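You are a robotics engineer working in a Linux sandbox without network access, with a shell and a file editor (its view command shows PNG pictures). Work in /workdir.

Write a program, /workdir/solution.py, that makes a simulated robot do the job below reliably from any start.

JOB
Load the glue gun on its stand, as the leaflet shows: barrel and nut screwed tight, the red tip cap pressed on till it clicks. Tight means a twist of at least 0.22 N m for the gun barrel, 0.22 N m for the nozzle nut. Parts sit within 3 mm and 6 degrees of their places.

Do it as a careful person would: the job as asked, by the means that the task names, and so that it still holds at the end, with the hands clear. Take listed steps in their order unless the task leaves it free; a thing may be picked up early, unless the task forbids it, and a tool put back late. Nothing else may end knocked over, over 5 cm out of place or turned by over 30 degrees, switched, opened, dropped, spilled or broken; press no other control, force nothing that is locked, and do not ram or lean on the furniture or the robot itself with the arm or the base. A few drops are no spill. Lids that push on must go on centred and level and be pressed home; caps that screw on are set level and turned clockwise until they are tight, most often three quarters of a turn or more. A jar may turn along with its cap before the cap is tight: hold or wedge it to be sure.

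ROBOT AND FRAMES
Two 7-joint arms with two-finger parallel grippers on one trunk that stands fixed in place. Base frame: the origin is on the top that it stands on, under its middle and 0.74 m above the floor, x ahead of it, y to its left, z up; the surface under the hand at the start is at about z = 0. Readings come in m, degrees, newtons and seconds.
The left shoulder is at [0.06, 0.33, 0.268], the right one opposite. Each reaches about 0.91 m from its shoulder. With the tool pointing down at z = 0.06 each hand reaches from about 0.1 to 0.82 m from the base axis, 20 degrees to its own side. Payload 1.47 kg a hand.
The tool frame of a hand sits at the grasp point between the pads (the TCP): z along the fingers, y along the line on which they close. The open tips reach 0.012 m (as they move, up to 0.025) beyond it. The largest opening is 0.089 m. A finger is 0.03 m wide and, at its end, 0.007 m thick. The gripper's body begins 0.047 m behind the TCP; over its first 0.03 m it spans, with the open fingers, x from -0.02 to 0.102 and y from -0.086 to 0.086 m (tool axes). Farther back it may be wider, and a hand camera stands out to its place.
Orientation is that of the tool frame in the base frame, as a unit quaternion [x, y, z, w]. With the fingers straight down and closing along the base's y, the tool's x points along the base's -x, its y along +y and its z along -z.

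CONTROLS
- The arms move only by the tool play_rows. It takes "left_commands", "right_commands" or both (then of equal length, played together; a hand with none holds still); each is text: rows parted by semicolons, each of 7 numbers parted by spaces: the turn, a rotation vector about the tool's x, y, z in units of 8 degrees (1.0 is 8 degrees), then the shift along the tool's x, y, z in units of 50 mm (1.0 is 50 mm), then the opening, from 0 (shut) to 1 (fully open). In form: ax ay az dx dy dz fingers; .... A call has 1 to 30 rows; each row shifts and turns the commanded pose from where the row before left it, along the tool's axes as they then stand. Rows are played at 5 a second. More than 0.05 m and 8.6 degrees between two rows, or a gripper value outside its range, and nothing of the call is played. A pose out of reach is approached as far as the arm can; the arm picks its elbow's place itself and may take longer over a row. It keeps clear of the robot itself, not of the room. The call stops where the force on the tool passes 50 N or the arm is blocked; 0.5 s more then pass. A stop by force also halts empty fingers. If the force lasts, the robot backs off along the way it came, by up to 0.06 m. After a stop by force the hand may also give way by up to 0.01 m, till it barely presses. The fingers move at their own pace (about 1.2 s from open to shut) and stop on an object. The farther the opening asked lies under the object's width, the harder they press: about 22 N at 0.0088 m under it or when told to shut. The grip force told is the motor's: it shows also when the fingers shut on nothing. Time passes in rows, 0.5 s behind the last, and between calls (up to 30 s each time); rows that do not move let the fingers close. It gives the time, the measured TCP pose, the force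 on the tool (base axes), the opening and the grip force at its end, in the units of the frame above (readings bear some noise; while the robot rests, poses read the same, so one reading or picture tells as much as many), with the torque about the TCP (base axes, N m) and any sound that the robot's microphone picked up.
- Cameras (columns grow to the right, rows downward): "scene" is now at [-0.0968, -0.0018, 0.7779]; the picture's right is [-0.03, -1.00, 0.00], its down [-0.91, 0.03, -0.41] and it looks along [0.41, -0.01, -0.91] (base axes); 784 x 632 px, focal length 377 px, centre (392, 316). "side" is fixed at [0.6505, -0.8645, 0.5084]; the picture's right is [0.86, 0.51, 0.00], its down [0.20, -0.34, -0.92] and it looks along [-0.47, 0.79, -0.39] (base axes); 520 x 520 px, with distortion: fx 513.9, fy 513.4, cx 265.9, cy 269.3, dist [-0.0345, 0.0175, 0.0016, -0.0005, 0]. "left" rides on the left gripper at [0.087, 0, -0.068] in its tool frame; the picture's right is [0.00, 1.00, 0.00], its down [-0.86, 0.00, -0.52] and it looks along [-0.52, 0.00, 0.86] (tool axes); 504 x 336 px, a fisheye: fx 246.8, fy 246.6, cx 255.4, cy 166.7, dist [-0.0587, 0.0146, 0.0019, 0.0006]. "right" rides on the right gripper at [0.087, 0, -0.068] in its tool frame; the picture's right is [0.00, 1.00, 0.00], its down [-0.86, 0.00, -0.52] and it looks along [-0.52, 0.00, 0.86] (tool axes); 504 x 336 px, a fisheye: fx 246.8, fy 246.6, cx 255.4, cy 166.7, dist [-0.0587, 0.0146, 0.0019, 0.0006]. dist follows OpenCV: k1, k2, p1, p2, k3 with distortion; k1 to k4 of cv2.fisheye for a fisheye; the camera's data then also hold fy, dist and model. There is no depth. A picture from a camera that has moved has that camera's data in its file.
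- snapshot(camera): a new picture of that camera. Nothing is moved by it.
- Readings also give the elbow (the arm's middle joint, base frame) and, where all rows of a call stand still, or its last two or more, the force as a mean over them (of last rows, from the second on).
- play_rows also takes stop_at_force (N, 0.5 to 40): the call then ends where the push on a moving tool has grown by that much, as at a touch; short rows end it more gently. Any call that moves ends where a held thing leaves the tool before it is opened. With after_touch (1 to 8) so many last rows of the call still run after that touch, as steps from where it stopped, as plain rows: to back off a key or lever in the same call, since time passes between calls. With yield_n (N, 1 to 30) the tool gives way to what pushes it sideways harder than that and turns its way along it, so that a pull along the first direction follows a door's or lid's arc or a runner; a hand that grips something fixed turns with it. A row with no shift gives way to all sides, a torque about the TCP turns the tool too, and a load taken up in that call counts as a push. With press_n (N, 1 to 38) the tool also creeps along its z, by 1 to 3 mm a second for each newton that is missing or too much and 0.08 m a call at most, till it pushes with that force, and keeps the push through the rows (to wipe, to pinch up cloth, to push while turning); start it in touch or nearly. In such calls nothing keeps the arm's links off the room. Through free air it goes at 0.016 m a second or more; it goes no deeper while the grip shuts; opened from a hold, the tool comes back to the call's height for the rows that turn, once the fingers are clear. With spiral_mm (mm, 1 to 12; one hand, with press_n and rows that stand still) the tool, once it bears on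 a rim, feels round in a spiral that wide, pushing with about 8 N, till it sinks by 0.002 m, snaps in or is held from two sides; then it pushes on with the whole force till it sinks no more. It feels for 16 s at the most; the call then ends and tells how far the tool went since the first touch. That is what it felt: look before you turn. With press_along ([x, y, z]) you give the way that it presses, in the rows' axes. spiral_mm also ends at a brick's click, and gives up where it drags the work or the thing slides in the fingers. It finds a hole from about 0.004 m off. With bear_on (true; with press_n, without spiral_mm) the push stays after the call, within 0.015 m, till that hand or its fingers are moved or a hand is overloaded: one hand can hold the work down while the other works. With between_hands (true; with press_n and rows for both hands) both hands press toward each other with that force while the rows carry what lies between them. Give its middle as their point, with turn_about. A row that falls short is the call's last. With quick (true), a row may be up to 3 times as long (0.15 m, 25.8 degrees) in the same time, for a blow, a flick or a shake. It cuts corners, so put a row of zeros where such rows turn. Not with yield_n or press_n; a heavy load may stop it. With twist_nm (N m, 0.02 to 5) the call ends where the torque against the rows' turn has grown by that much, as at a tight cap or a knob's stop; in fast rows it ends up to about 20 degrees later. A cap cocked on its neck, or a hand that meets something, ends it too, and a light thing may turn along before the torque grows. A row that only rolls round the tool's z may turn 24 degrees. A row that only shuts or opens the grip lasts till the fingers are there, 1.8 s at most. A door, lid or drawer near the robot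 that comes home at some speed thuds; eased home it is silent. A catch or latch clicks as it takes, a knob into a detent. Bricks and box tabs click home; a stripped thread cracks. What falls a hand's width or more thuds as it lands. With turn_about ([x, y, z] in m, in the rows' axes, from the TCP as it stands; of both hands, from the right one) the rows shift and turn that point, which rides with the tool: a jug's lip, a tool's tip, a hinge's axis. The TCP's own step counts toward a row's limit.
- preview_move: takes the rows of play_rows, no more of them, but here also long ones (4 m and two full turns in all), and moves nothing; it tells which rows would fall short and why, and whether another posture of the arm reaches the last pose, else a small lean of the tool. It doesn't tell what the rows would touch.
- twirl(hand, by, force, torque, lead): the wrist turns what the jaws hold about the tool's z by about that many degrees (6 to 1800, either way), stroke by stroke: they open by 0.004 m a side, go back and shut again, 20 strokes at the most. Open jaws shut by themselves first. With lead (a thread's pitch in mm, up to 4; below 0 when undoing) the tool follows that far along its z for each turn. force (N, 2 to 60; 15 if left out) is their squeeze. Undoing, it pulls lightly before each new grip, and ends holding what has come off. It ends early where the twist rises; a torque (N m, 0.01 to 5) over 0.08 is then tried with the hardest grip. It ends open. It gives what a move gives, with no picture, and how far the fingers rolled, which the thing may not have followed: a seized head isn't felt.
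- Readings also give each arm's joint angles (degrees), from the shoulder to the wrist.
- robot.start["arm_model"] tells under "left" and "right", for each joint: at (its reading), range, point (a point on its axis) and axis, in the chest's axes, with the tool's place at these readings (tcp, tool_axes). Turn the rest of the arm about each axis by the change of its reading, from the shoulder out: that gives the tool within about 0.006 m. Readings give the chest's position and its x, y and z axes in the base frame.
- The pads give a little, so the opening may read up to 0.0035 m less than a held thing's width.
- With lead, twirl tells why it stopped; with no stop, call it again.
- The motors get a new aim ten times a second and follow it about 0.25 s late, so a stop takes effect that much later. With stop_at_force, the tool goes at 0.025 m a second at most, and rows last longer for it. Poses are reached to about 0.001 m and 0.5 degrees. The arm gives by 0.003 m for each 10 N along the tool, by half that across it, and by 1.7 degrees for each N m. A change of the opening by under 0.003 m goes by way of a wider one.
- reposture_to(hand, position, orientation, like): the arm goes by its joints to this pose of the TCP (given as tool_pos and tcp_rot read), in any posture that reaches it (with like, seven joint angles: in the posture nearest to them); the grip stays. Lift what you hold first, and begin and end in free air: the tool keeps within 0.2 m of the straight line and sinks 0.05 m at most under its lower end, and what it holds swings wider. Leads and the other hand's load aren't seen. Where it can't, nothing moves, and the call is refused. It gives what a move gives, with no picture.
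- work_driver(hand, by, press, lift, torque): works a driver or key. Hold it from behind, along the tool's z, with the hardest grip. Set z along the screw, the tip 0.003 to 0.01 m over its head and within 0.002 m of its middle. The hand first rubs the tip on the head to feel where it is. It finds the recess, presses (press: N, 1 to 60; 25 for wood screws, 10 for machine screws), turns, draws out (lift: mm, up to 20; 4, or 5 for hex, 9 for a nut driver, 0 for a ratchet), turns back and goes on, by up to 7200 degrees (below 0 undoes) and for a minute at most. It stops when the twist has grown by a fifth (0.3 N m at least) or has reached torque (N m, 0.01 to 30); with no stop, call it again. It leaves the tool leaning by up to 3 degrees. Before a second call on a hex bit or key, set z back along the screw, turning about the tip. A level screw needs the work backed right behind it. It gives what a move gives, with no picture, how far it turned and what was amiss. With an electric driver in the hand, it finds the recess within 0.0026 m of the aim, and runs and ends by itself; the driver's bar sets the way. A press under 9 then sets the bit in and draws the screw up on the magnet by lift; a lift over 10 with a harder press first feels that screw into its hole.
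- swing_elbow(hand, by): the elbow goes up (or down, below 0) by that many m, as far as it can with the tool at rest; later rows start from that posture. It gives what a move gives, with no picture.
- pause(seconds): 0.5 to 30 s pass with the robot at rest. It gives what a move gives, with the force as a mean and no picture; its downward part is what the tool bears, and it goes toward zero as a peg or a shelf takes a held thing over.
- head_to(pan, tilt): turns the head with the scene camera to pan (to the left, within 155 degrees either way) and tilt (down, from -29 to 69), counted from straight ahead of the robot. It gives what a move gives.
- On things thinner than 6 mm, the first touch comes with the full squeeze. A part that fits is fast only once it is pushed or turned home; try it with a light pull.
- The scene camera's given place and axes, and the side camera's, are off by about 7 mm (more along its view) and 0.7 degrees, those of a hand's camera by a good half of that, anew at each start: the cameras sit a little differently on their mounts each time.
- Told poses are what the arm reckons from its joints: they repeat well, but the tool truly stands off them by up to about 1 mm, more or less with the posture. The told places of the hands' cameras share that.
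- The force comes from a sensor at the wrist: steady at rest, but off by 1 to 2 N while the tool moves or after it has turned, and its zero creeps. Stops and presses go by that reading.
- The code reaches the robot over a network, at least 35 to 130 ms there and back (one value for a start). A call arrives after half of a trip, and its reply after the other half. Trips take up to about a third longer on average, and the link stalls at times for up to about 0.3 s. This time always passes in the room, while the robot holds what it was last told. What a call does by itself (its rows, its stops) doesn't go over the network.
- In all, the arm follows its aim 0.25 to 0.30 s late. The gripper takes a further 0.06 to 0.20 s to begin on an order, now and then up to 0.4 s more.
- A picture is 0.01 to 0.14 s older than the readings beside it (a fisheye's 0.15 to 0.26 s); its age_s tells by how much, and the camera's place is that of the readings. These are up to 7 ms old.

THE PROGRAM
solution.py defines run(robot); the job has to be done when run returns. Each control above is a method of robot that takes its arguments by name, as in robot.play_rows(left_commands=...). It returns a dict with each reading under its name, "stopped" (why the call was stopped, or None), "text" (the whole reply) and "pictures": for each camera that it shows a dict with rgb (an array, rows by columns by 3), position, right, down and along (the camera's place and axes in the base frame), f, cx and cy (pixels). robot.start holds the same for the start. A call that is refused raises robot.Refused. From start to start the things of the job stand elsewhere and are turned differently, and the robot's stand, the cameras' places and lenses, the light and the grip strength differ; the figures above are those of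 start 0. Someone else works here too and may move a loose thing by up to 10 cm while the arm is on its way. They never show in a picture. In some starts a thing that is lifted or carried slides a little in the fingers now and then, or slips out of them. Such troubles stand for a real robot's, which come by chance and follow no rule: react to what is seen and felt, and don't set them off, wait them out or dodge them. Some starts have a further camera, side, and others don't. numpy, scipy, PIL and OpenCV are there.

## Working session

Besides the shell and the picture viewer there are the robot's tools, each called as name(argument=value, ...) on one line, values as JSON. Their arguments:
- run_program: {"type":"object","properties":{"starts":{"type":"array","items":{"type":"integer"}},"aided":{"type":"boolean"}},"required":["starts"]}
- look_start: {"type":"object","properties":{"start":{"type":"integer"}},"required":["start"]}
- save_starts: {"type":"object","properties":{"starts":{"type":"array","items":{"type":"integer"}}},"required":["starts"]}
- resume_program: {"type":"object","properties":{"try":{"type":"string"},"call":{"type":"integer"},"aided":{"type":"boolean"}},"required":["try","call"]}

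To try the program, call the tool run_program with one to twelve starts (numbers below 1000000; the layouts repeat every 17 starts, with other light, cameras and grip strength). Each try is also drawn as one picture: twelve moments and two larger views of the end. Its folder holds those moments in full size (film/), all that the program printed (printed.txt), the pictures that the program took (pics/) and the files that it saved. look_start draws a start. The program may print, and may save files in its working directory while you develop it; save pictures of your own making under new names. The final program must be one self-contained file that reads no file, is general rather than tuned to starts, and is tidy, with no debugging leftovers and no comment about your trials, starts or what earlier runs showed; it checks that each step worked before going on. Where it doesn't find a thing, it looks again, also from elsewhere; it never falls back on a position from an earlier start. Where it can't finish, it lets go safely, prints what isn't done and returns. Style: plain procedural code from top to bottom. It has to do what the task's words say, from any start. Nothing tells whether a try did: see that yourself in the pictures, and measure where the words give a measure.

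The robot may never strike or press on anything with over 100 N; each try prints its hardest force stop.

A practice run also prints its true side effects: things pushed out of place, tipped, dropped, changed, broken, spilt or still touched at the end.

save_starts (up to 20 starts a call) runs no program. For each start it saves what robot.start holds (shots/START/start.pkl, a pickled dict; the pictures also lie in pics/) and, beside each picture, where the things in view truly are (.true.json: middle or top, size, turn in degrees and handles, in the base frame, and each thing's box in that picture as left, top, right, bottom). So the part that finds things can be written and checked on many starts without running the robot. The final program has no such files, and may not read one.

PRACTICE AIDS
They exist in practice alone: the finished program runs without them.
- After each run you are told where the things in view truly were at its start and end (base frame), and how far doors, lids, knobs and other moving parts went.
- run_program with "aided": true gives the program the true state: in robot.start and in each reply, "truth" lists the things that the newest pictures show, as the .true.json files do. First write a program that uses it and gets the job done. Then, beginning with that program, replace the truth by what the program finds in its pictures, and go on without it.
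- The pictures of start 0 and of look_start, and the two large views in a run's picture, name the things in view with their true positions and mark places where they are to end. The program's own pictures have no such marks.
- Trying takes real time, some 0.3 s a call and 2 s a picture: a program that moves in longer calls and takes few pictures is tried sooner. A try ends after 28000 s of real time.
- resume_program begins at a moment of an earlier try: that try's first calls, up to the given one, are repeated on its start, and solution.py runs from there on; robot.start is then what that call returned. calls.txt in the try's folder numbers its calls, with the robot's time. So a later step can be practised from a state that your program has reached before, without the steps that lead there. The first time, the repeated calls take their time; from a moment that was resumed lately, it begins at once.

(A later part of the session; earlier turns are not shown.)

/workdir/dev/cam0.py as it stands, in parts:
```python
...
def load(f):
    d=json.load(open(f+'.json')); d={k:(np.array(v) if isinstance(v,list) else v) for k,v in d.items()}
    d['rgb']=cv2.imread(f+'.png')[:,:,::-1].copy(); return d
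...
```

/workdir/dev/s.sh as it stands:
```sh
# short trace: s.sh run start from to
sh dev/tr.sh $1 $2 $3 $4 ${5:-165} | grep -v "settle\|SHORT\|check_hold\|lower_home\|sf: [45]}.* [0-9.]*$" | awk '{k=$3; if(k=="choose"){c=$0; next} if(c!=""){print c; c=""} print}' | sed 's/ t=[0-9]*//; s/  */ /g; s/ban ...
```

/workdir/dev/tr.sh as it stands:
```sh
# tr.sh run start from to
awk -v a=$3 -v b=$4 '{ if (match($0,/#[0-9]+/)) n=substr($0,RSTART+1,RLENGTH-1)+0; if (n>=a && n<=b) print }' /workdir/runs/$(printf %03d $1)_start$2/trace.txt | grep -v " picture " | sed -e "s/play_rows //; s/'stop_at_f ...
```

```bash
cd /workdir && sh dev/s.sh 26 167 0 600 | grep -v picture | cut -c1-175 | head -120; cat runs/026_start167/printed.txt; ls runs/026_start167
```

```text
#47 inspect barrel [210 29 49] -> {barrel [210 29 0] score:0.8106} cpu 11
#47 locate barrel [210 29 49] -> None cpu 11
#57 inspect seal [470 -199 20] -> {seal [471 -196 12] score:1.008}
#57 locate seal [470 -199 20] ->
 #65 swing_elbow {'hand': 'right', 'by': 0.1} [157 -67 159] F [-6.5, 1.2, -3] w 0.0888 0 None OUT OF REACH
#71 inspect nozzle [157 -67 6] -> {nozzle [182 -85 10] axis:[-808 576 -121] score:1.061} cpu 38
#71 locate nozzle None -> None cpu 63
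#71 survey ->
{[438 21 0] yaw:-46 score:0.1999}
{[479 -199 0] yaw:-45 score:0.6123}
{left:{[281 -114 0] yaw:315} right:{[281 -114 0] yaw:314.7}}
{left:[-4 -1 -0 -12 -0 0] right:[-4 3 5 9 -1 1]}
{disc [156 199 0] score:0.8787}
{cap [469 -286 0] score:0.7968}
{nut [402 -75 0] score:1.062}
{cartridge [187 -229 0] score:0.9797}
{barrel [210 29 0] score:0.8106}
{seal [471 -196 12] score:1.008}
{nozzle [182 -85 10] axis:[-808 576 -121] score:1.061} cpu 116
#79 choose -> <left [155 198 30] roll 14 pitch 25 cost 17 room 37 w34 p7>
#85 take disc -> True | held {disc [14 0 26] axis:[-422 -0 -906] score:1.202}
#86 choose -> <left [341 8 30] roll -30 pitch 25 cost 30 room 14 >
 #88 {sf: 3} [340 7 30] F [0.1, -0.3, 0] w 0.0341 25 17 (left hand): TOUCH
#90 put_down -> [340 5 8]
#99 inspect disc [340 5 8] -> {disc [340 5 0] score:1.161}
#99 locate disc [340 5 8] ->
#107 choose -> <right [341 5 26] roll 50 pitch 0 cost 1 room 34 w34 p7>
#113 take disc -> True | held {disc [1 -0 25] axis:[-0 0 -1000] score:1.248}
#114 choose -> <right [281 -115 78] roll -0 pitch 0 cost 1 room 24 >
 #117 {sf: 3} [281 -114 93] F [-0.1, 0.2, -0] w 0.0341 27.9
 #118 {sf: 3} [281 -115 88] F [-0.5, 0.0, 0] w 0.0341 28 8 (right hand): TOUCH
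 #119 {'press_n': 3, 'spiral_mm': 4} [281 -115 78] F [-0.4, -0.2, 0] w 0.0341 28 10 (right hand): it sank and bears again, or is held from two si
#122 height_on_gun disc -> -0.001687
#122 do_step disc -> None cpu 16
#127 choose -> <right [198 -228 68] roll -26 pitch 25 cost 9 room 44 w39 p7>
#133 take cartridge -> True | held {cartridge [20 0 65] axis:[-421 -0 -906] score:0.8611}
#134 choose -> <right [349 -329 68] roll -29 pitch 25 cost 3 room 63 >
 #136 {sf: 3} [349 -328 67] F [-0.2, 0.0, 0] w 0.0393 28 15 (right hand): TOUCH
#138 put_down -> [341 -324 50]
#147 inspect cartridge [341 -324 50] -> {cartridge [341 -324 0] score:1.105} cpu 10
#147 locate cartridge [341 -324 50] -> None cpu 10
 #148 swing_elbow {'hand': 'right', 'by': 0.1} [342 -324 159] F [2.0, -0.1, 1] w 0.0888 0 None OUT OF REACH
#153 choose -> <right [341 -325 70] roll -1 pitch 0 cost 0 room 87 w39 p7>
#159 take cartridge -> True | held {cartridge [0 0 69] axis:[-2 -0 -1000] score:0.9207}
#160 choose -> <right [281 -115 122] roll -0 pitch 0 cost 0 room 59 >
 #163 {sf: 3} [280 -115 144] F [-0.1, 0.1, -0] w 0.0396 27.7
 #164 {sf: 3} [281 -115 121] F [0.2, -0.1, 0] w 0.0396 28 25 (right hand): TOUCH
#167 height_on_gun cartridge -> 0.0001642
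#167 do_step cartridge -> None cpu 22
#172 choose -> <right [210 29 82] roll 23 pitch 0 cost 0 room 55 w51 p7>
#178 take barrel -> True | held {barrel [0 -0 81] axis:[1 0 -1000] score:0.8237}
#179 choose -> <right [281 -115 122] roll -0 pitch 0 cost 0 room 72 >
 #182 {sf: 3} [279 -114 239] F [0.0, -0.2, -1] w 0.052 27.0
 #183 {sf: 3} [281 -114 131] F [0.1, -0.1, -0] w 0.052 27 30 (right hand): TOUCH
 #184 {'press_n': 3, 'spiral_mm': 4} [277 -119 129] F [-1.4, 2.5, 2] w 0.052 27.3
 #185 twirl {'hand': 'right', 'by': 900, 'force': 20, 'torque': 0.3, 'lead': 2} [281 -114 126] F [3.7, -0.5, 1] w 0.066 0 None 900 
 #186 twirl {'hand': 'right', 'by': 900, 'force': 20, 'torque': 0.3, 'lead': 2} [281 -114 125] F [-0.1, 0.2, -0] w 0.066 0 the twist at the wrist 
 #187 twirl {'hand': 'right', 'by': 60, 'force': 20, 'torque': 0.4, 'lead': 2} [281 -114 125] F [-0.3, 0.1, -0] w 0.0647 0 the twist at the wrist 
#187 screw_tight -> True
#190 height_on_gun barrel -> -2.607e-05
#190 do_step barrel ->
#201 choose -> <right [476 -202 38] roll -67 pitch 0 cost 14 room 4 w21 p7>
#207 take seal -> True | held {seal [-7 0 26] axis:[0 0 -1000] score:0.7558}
#208 choose -> <right [287 -110 167] roll 0 pitch 0 cost 0 room 112 >
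 #209 {} [362 -146 133] F [-0.6, 0.3, -0] w 0 22 13 (right hand): the held thing left the tool; the commanded pose is now th 
#218 inspect seal [362 -146 133] -> {seal [392 -162 0] score:0.9954}
#218 locate seal [362 -146 133] ->
#229 choose -> <right [393 -162 26] roll -37 pitch 0 cost 4 room 20 w21 p7>
#235 take seal -> True | held {seal [-0 0 25] axis:[-2 -0 -1000] score:0.8606}
#236 choose -> <right [282 -114 166] roll -0 pitch 0 cost 0 room 111 >
 #239 {sf: 3} [281 -114 184] F [-0.1, 0.1, 0] w 0.022 28.0
 #240 {sf: 3} [282 -113 166] F [-0.2, -0.3, 0] w 0.022 27 20 (right hand): TOUCH
#243 height_on_gun seal -> -2.672e-07
#243 do_step seal -> None cpu 22
#244 choose -> <right [156 -66 30] roll -106 pitch -15 cost 36 room 13 w12 p16.8>
 #248 swing_elbow {'hand': 'right', 'by': 0.1} [156 -66 200] F [-0.2, 0.1, -0] w 0.0888 0 None OUT OF REACH
#249 choose -> <right [156 -67 30] roll -105 pitch -15 cost 36 room 13 w12 p16.8>
#255 take nozzle -> True | held {nozzle [26 0 26] axis:[-990 -0 -139] score:1.127}
#256 choose -> <right [343 -322 33] roll 59 pitch -8 cost 6 room 56 >
 #259 {sf: 3} [343 -321 33] F [0.1, 0.1, 0] w 0.012 28 14 (right hand): TOUCH
#261 put_down -> [342 -324 11]
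 #262 swing_elbow {'hand': 'right', 'by': 0.1} [343 -321 97] F [-0.1, -0.2, 0] w 0.026 0 None OUT OF REACH
#271 inspect nozzle [342 -324 11] -> {nozzle [357 -296 10] axis:[-473 -872 -121] score:1.016} cpu 23
#271 locate nozzle [342 -324 11] -> None cpu 23
#276 choose -> <right [336 -336 26] roll 63 pitch -60 cost 15 room 15 w12 p16.8>
#282 take nozzle -> True | held {nozzle [9 -0 45] axis:[-603 0 -797] score:0.917}
 #283 swing_elbow {'hand': 'right', 'by': 0.1} [336 -335 25] F [0.0, 0.1, 0] w 0.012 28.1
#284 choose -> <right [359 -334 42] roll -28 pitch 37 cost 4 room 23 >
 #287 {sf: 3} [359 -333 42] F [0.3, 0.0, 0] w 0.012 28 16 (right hand): TOUCH
#289 put_down -> [341 -324 33]
 #293 swing_elbow {'hand': 'right', 'by': 0.1} [341 -324 159] F [1.7, 0.2, 2] w 0.0884 0 None OUT OF REACH
#299 inspect nozzle [341 -324 33] -> {nozzle [339 -323 0] score:0.8966}
#299 locate nozzle [341 -324 33] ->
 #300 swing_elbow {'hand': 'right', 'by': 0.1} [341 -324 160] F [1.7, 0.2, 2] w 0.0884 0 None OUT OF REACH
#305 choose -> <right [340 -324 43] roll -1 pitch 0 cost 0 room 68 w12 p7>
#311 take nozzle -> True | held {nozzle [-0 0 42] axis:[-2 0 -1000] score:0.5254}
#312 choose -> <right [281 -115 190] roll -0 pitch 0 cost 0 room 134 >
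 #315 {sf: 3} [281 -114 200] F [-0.2, -0.1, 0] w 0.0123 28.0
 #316 {sf: 3} [281 -114 190] F [-0.3, -0.2, 0] w 0.0123 28 15 (right hand): TOUCH
 #317 {'press_n': 15} [282 -114 190] F [-5.4, -4.9, 15] w 0.0123 27.5
#320 height_on_gun nozzle -> -0.00169
#320 do_step nozzle -> None cpu 46
#325 choose -> <right [403 -75 30] roll -27 pitch 0 cost 1 room 30 w34 p7>
#331 take nut -> True | held {nut [0 0 30] axis:[-2 0 -1000] score:1.13}
#332 choose -> <right [281 -115 163] roll -0 pitch 0 cost 0 room 109 >
 #333 {} [372 -83 130] F [0.0, -0.4, -0] w 0 22 8 (right hand): the held thing left the tool; the commanded pose is now the 
#342 inspect nut [372 -83 130] -> {nut [403 -71 0] score:1.104}
#342 locate nut [372 -83 130] ->
#347 choose -> <right [403 -72 30] roll -37 pitch 0 cost 1 room 29 w34 p7>
#353 take nut -> True | held {nut [0 0 29] axis:[-0 -0 -1000] score:1.141}
#354 choose -> <right [281 -115 161] roll -0 pitch 0 cost 0 room 107 >
 #357 {sf: 3} [281 -114 247] F [0.0, 0.0, 0] w 0.0335 28.3
 #358 {sf: 3} [281 -114 170] F [-0.5, -0.4, 0] w 0.0335 27 30 (right hand): TOUCH
 #359 twirl {'hand': 'right', 'by': 900, 'force': 20, 'torque': 0.3, 'lead': 2} [281 -114 168] F [3.7, -0.6, 1] w 0.0501 0 None 900 
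 #360 twirl {'hand': 'right', 'by': 900, 'force': 20, 'torque': 0.3, 'lead': 2} [281 -114 169] F [1.9, -0.2, 1] w 0.0501 0 the twist at the wrist 
 #361 twirl {'hand': 'right', 'by': 60, 'force': 20, 'torque': 0.4, 'lead': 2} [281 -114 169] F [2.5, -0.3, 1] w 0.0491 0 the twist at the wrist r
#361 screw_tight -> True
#364 height_on_gun nut -> -0.001067
#364 do_step nut -> None cpu 15
 #365 swing_elbow {'hand': 'right', 'by': 0.1} [280 -114 206] F [2.5, -0.3, 1] w 0.0632 0 None OUT OF REACH
The glue gun is loaded.
calls.txt
film
film.png
log.pkl
pics
printed.txt
solution.py
trace.txt
```

View /workdir/runs/026_start167/film.png

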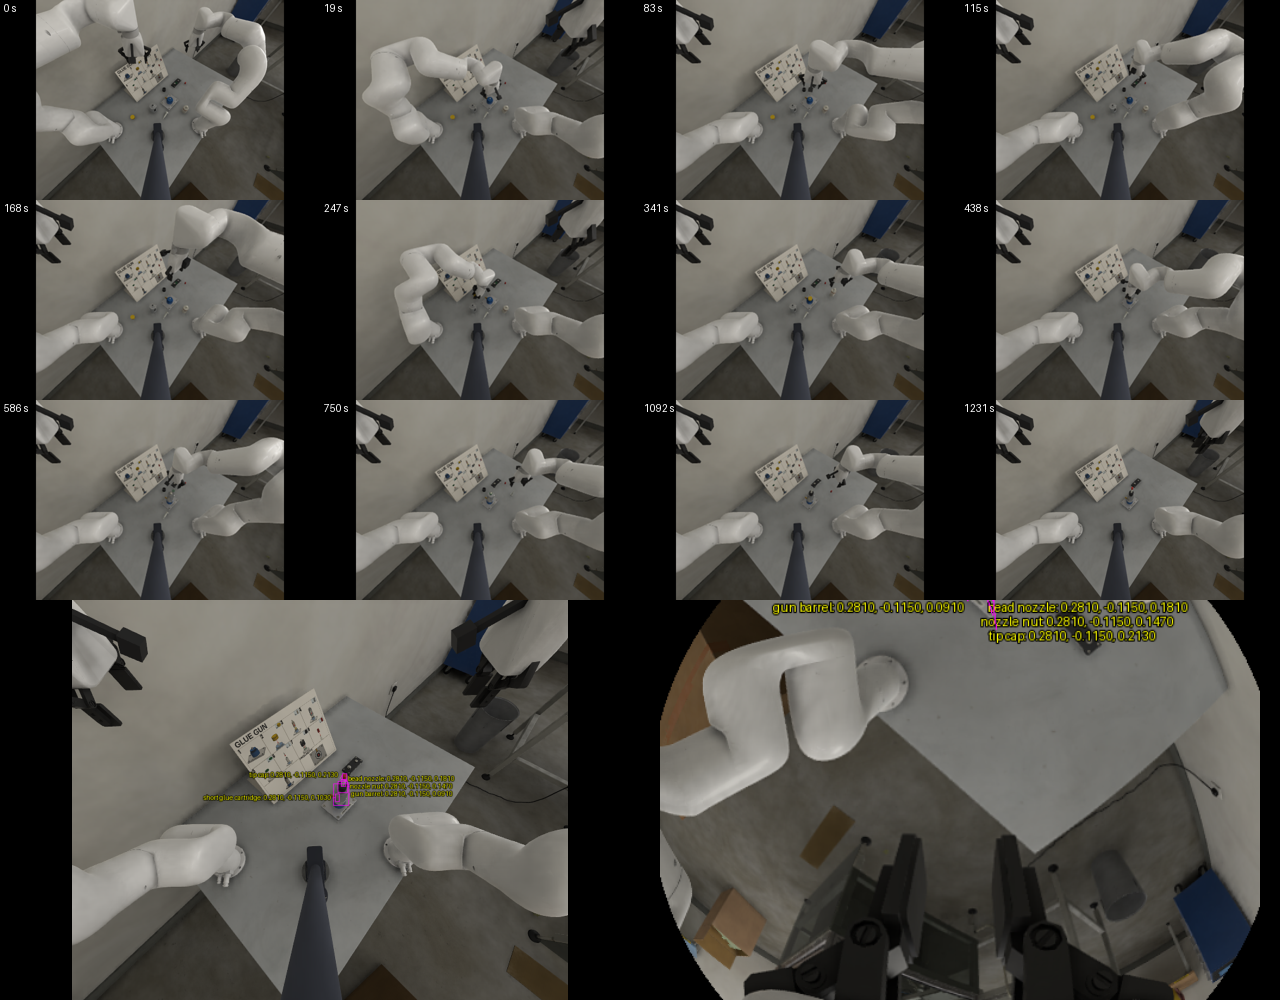

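```bash
cd /workdir && sh dev/s.sh 26 167 364 600 | grep -v picture | cut -c1-175 | head -60; ls runs/026_start167/pics | head -30; python3 - <<'E'
import pickle,numpy as np
f=open('/workdir/runs/026_start167/log.pkl','rb')
i=0;last={}
while True:
    try: n,k,r=pickle.load(f)
    except EOFError: break
    for t in r.get('truth',[]) or []:
        nm=t.get('name')
        p=t.get('middle') or t.get('top')
        if p is None: continue
        if nm not in last or np.linalg.norm(np.subtract(p,last[nm]))>0.003:
            print(i,nm,p); last[nm]=p
    i+=1
    if i>80: break
E
```

```text
#364 height_on_gun nut -> -0.001067
#364 do_step nut -> None cpu 15
 #365 swing_elbow {'hand': 'right', 'by': 0.1} [280 -114 206] F [2.5, -0.3, 1] w 0.0632 0 None OUT OF REACH
#370 choose -> <right [469 -286 28] roll 44 pitch 0 cost 1 room 32 w13 p7>
#376 take cap -> True | held {cap [-0 -0 27] axis:[1 0 -1000] score:0.6162}
#377 choose -> <right [282 -115 231] roll 0 pitch 0 cost 0 room 164 >
 #378 {} [390 -212 47] F [0.0, -0.1, 0] w 0 21 9 (right hand): the held thing left the tool; the commanded pose is now the 
 #388 swing_elbow {'hand': 'right', 'by': 0.1} [389 -212 160] F [2.7, -0.4, 1] w 0.0884 0 None OUT OF REACH
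#398 inspect cap [441 -237 6] False -> {cap [444 -227 6] axis:[-300 -953 0] score:0.9488}
#398 inspect cap [390 -212 47] -> {cap [444 -227 6] axis:[-300 -953 0] score:0.9488}
#398 locate cap [390 -212 47] ->
#403 choose -> <right [436 -254 26] roll 61 pitch -60 cost 17 room 12 w13 p16.8>
#409 take cap -> True | held {cap [-2 0 33] axis:[-501 -0 -865] score:1.12}
#410 choose -> <right [390 -324 29] roll -0 pitch 30 cost 3 room 25 >
 #412 {sf: 3} [390 -323 29] F [0.1, 0.0, 0] w 0.014 28 17 (right hand): TOUCH
#414 put_down -> [371 -324 11]
#423 inspect cap [371 -324 11] -> {cap [371 -323 19] axis:[-0 -0 -1000] score:1.009}
#423 locate cap [371 -324 11] ->
#428 choose -> <right [376 -324 30] roll -1 pitch 25 cost 35 room 37 w13 p16.8>
#434 take cap -> True | held {cap [1 -0 11] axis:[423 0 905] score:1.018}
#435 choose -> <right [402 -345 24] roll 93 pitch -65 cost 15 room 4 >
 #437 {sf: 3} [402 -345 24] F [0.0, 0.0, 0] w 0.0137 28 16 (right hand): TOUCH
#439 put_down -> [402 -325 20]
 #440 swing_elbow {'hand': 'right', 'by': 0.1} [401 -345 55] F [0.0, -0.2, 0] w 0.0279 0 None OUT OF REACH
 #445 swing_elbow {'hand': 'right', 'by': 0.1} [402 -325 160] F [2.0, -0.8, -2] w 0.0888 0 None OUT OF REACH
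#451 inspect cap [402 -325 20] -> {cap [396 -333 6] axis:[8 1000 0] score:0.972}
#451 locate cap [402 -325 20] ->
#456 choose -> <right [396 -307 26] roll -93 pitch -60 cost 17 room 15 w13 p16.8>
#462 take cap -> True | held {cap [-3 0 32] axis:[-505 -0 -862] score:0.9696}
#463 choose -> <right [391 -324 29] roll -0 pitch 30 cost 3 room 25 >
 #465 {sf: 3} [391 -323 29] F [-0.2, -0.1, 0] w 0.0144 27 16 (right hand): TOUCH
#467 put_down -> [372 -324 12]
#476 inspect cap [372 -324 12] -> {cap [372 -324 0] score:1.105}
#476 locate cap [372 -324 12] ->
#481 choose -> <right [372 -324 28] roll -1 pitch 0 cost 0 room 53 w13 p7>
#487 take cap -> True | held {cap [0 -0 27] axis:[0 0 -1000] score:0.771}
#488 choose -> <right [281 -115 231] roll -0 pitch 0 cost 0 room 163 >
 #491 {sf: 3} [281 -115 246] F [-0.1, -0.1, -0] w 0.014 28.2
 #492 {sf: 3} [281 -114 232] F [-0.3, 0.0, 0] w 0.014 27 17 (right hand): TOUCH
 #493 {'press_n': 15} [280 -114 231] F [-6.3, -5.6, 14] w 0.014 28 None HEARD snap 
#496 height_on_gun cap -> 0.0003553
#496 do_step cap -> None cpu 56
000_left.json
000_left.png
000_right.json
000_right.png
000_scene.json
000_scene.png
000_side.json
000_side.png
005_scene.json
005_scene.png
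010_left.json
010_left.png
014_left.json
014_left.png
017_left.json
017_left.png
021_left.json
021_left.png
024_left.json
024_left.png
032_right.json
032_right.png
036_right.json
036_right.png
039_right.json
039_right.png
043_right.json
043_right.png
046_right.json
046_right.png
```

```bash
cd /workdir && python3 - <<'E'
import pickle,numpy as np
f=open('/workdir/runs/026_start167/log.pkl','rb')
i=0;last={}
while True:
    try: n,k,r=pickle.load(f)
    except EOFError: break
    if i==0: print(type(r.get('truth')), str(r.get('truth'))[:600])
    i+=1
    if i>0: break
from PIL import Image
ims=[Image.open('/workdir/runs/026_start167/pics/%s_scene.png'%n).crop((330,250,520,400)).resize((570,450),Image.BICUBIC) for n in ('000','005')]
import glob
print(sorted(glob.glob('/workdir/runs/026_start167/pics/*scene.png')))
l=sorted(glob.glob('/workdir/runs/026_start167/pics/*scene.png'))
ims=[Image.open(n).crop((330,250,520,400)).resize((475,375),Image.BICUBIC) for n in l[:3]]
o=Image.new('RGB',(475*3,375))
for i,m in enumerate(ims): o.paste(m,(475*i,0))
o.save('/workdir/pics/v167.png')
E
```

```text
<class 'list'> [{'name': 'pusher disc', 'centre': [0.156, 0.197, 0.009], 'size': [0.035, 0.035, 0.018], 'yaw': -159.0, 'tilt': 0, 'foot_top_z': [0.0, 0.018]}, {'name': 'short glue cartridge', 'centre': [0.189, -0.229, 0.051], 'size': [0.04, 0.04, 0.102], 'yaw': 45.0, 'tilt': 0, 'foot_top_z': [0.0, 0.102]}, {'name': 'neck seal', 'centre': [0.471, -0.196, 0.015], 'size': [0.022, 0.022, 0.006], 'yaw': -52.0, 'tilt': 0, 'foot_top_z': [0.012, 0.018]}, {'name': 'bead nozzle', 'centre': [0.156, -0.066, 0.008], 'size': [0.022, 0.022, 0.068], 'yaw': 56.0, 'tilt': 97, 'foot_top_z': [-0.01, 0.025]}, {'name': 'gun barre
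['/workdir/runs/026_start167/pics/000_scene.png', '/workdir/runs/026_start167/pics/005_scene.png', '/workdir/runs/026_start167/pics/075_scene.png']
```

View /workdir/pics/v167.png

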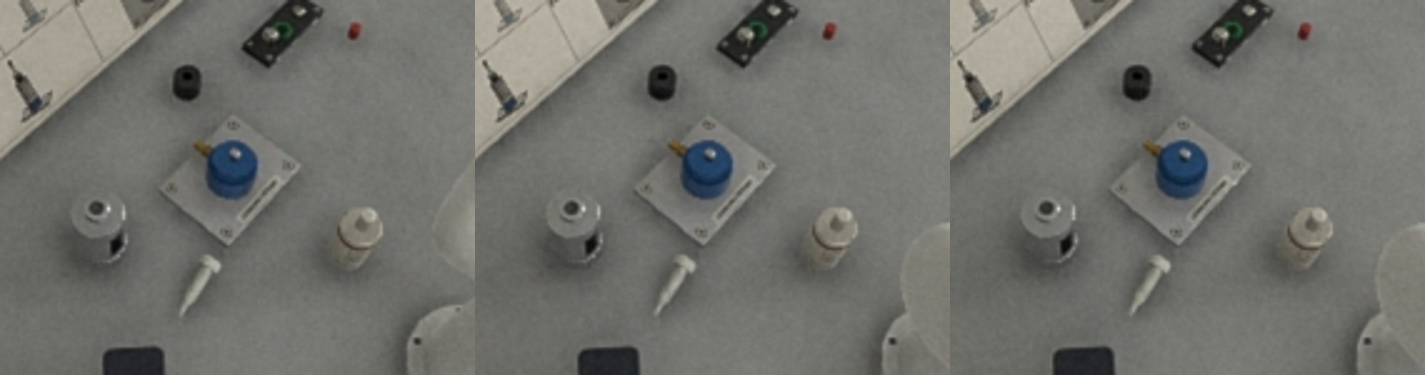

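```bash
cd /workdir && cp -r src src_old3 && awk 'length>120{print FILENAME":"FNR": "length}' src/*.py | wc -l; awk 'length>120{print FILENAME":"FNR":"$0}' src/*.py | sed 's#src/##'; python3 -m pyflakes --version; python3 -m pycodestyle --version; head -30 runs/026_start148/calls.txt; cat dev/ed.py
```

```text
28
a_head.py:128:    return np.vstack([body['foot'] + height * body['axis'] + radius * ring for radius, height in outline_of(body['name'])])
b2_find.py:53:        return sum(sample(view['colours']['yellow'], project(mounted(view, x[:6]), inlet)[None]).sum() for view in views)
b_vision.py:45:    gleam = ramp(cv2.morphologyEx(light, cv2.MORPH_TOPHAT, np.ones((13, 13) if view['dist'] is None else (35, 35))), 0.1, 0.25)
b_vision.py:59:    colours['print'] = cv2.morphologyEx(ink * paper, cv2.MORPH_CLOSE, np.ones((31, 31))) if view['dist'] is None else paper
b_vision.py:191:    inside = foot + np.outer(height, axis) + np.outer(radius * np.cos(angle), toward) + np.outer(radius * np.sin(angle), side)
b_vision.py:199:    return dict(points=points, tangents=tangents, inside=inside, around=around, colour=body.get('colour', shape['colour']))
b_vision.py:221:    inside = sample(view['colours'][colour], pixels).mean(axis=1) / np.maximum(sample(view['free'], pixels).mean(axis=1), 0.6)
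b_vision.py:332:    return np.mean(sample(view['free'], project(view, points)[None])[0] * ~screened * ~behind_leaflet(leaflet, points, view['eye']))
b_vision.py:379:        if all(np.linalg.norm(middle_of(body) - middle_of(other)) > 0.008 or body['axis'] @ other['axis'] < 0.7 for other in kept):
b_vision.py:409:    return fit_turned(some, body, [X, Y], [Z], (6, 3, 1.5)) if body['score'] > 0.25 and abs(body['axis'][2]) < 0.5 else body
c_motion.py:38:    return block(middle_of(body), body_points(body)[:, 2].max(), radius_of(body['name']), heading(body['axis']), (half, 0))
c_motion.py:42:    columns = [block(shoulder, top, radius) for shoulder in SHOULDER.values() for top, radius in ((0.02, 0.063), (0.36, 0.055))]
c_motion.py:43:    pole = [block([0, 0], 0.08, 0.05), block([0, 0], 0.102, 0.005, 0, (0.071, 0.02)), block([-0.09, 0], 1, 0.035, 0, (0.065, 0))]
c_motion.py:181:    points = np.vstack([finger_points(width), housing_points(width)] + [body_points(body) for body in [job['held']] if body])
c_motion.py:292:    """A pose for a hand, with a cost for being cramped, twisted, at the end of its reach, near the other arm or the wall."""
c_motion.py:310:            apart = np.linalg.norm(other['axes'] - failed['axes']) + 10 * np.linalg.norm(other['place'] - failed['place'])
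d_main.py:70:        job, middle_of(body) + np.vstack([(body_points(body) - middle_of(body)) * share for share in (0, core / 2, core)]),
d_main.py:76:    return distinct(refit(views, rough, job['leaflet']) for rough in plausible(job, search(views, name, job['leaflet'], **where))[:12])
d_main.py:80:    """Fits a part closely: as it was found if the views allow it, else raised or leaning. One view alone is never sure."""
d_main.py:140:    yield from sorted(sweep[~behind_leaflet(job['leaflet'], sweep, overview['eye'])], key=lambda place: from_gun(job, place))
d_main.py:193:    contact = ((np.abs(line[..., 0]) < PAD_HALF - MM) * ramp(-line[..., 2], 0, 0.005) * (line[..., 2] > -0.035)).mean(axis=1)
d_main.py:200:    cost += 1000 * ((lowest < max(body_points(body)[:, 2].min(), 0) + 0.0009) | (toward_palm > 0.035) | (lacking > 0.85))
d_main.py:229:            cost += 8 * (not square(held)) + 25 * quarters + 1.5 * (aside != 0) + (later / 60) ** 2 + max(later - 30, 0) / 5
d_main.py:234:                    options.append(dict(option(job, hand, place, axes, widths, blocks, cost + extra), grip=grip, play=play))
d_main.py:318:    return -held['axis'][2] > np.cos(np.radians(3)) and abs(held['foot'][0]) < (0.002 if held['name'] in SCREWED else 0.012)
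d_main.py:338:            place = at_height(spot - axes @ middle_of(held), -(np.vstack([body_points(held), fingers]) @ axes.T)[:, 2].min())
d_main.py:340:            pick = tool_axes(heading(axes @ held['axis']), -55) if quarters == 1 else tool_axes(easy_yaw(hand, spot) + roll)
d_main.py:397:    entry, bottom = over_gun(job, min(over + 0.004, held_body(job)['foot'][2]), axes), over_gun(job, rest - 0.003, axes)[2]
1 2.0 s reposture_to
2 3.5 s play_rows
3 5.6 s reposture_to
4 5.7 s snapshot
5 12.5 s reposture_to
6 12.6 s preview_move
7 15.7 s play_rows
8 15.8 s snapshot
9 15.9 s preview_move
10 18.1 s play_rows
11 18.2 s snapshot
12 18.4 s preview_move
13 21.9 s play_rows
14 22.0 s snapshot
15 22.1 s preview_move
16 25.6 s play_rows
17 25.7 s snapshot
18 25.8 s preview_move
19 28.1 s play_rows
20 28.2 s snapshot
21 33.4 s play_rows
22 35.9 s reposture_to
23 38.5 s reposture_to
24 38.6 s preview_move
25 41.6 s play_rows
26 41.8 s snapshot
27 41.9 s preview_move
28 44.2 s play_rows
29 44.3 s snapshot
30 44.4 s preview_move

class F:
    def __init__(s,p): s.p='/workdir/src/'+p+'.py'; s.s=open(s.p).read()
    def sub(s,a,b):
        assert s.s.count(a)==1,(s.s.count(a),a)
        s.s=s.s.replace(a,b); open(s.p,'w').write(s.s)
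    def fn(s,name,new):
        i=s.s.index('def %s('%name); j=s.s.find('\n\n\n',i)
        s.s=s.s[:i]+new.strip('\n')+(s.s[j:] if j>0 else '\n'); open(s.p,'w').write(s.s)
A,B,B2,C,D=(F(p) for p in('a_head','b_vision','b2_find','c_motion','d_main'))
python3.13: No module named pyflakes
python3.13: No module named pycodestyle
```

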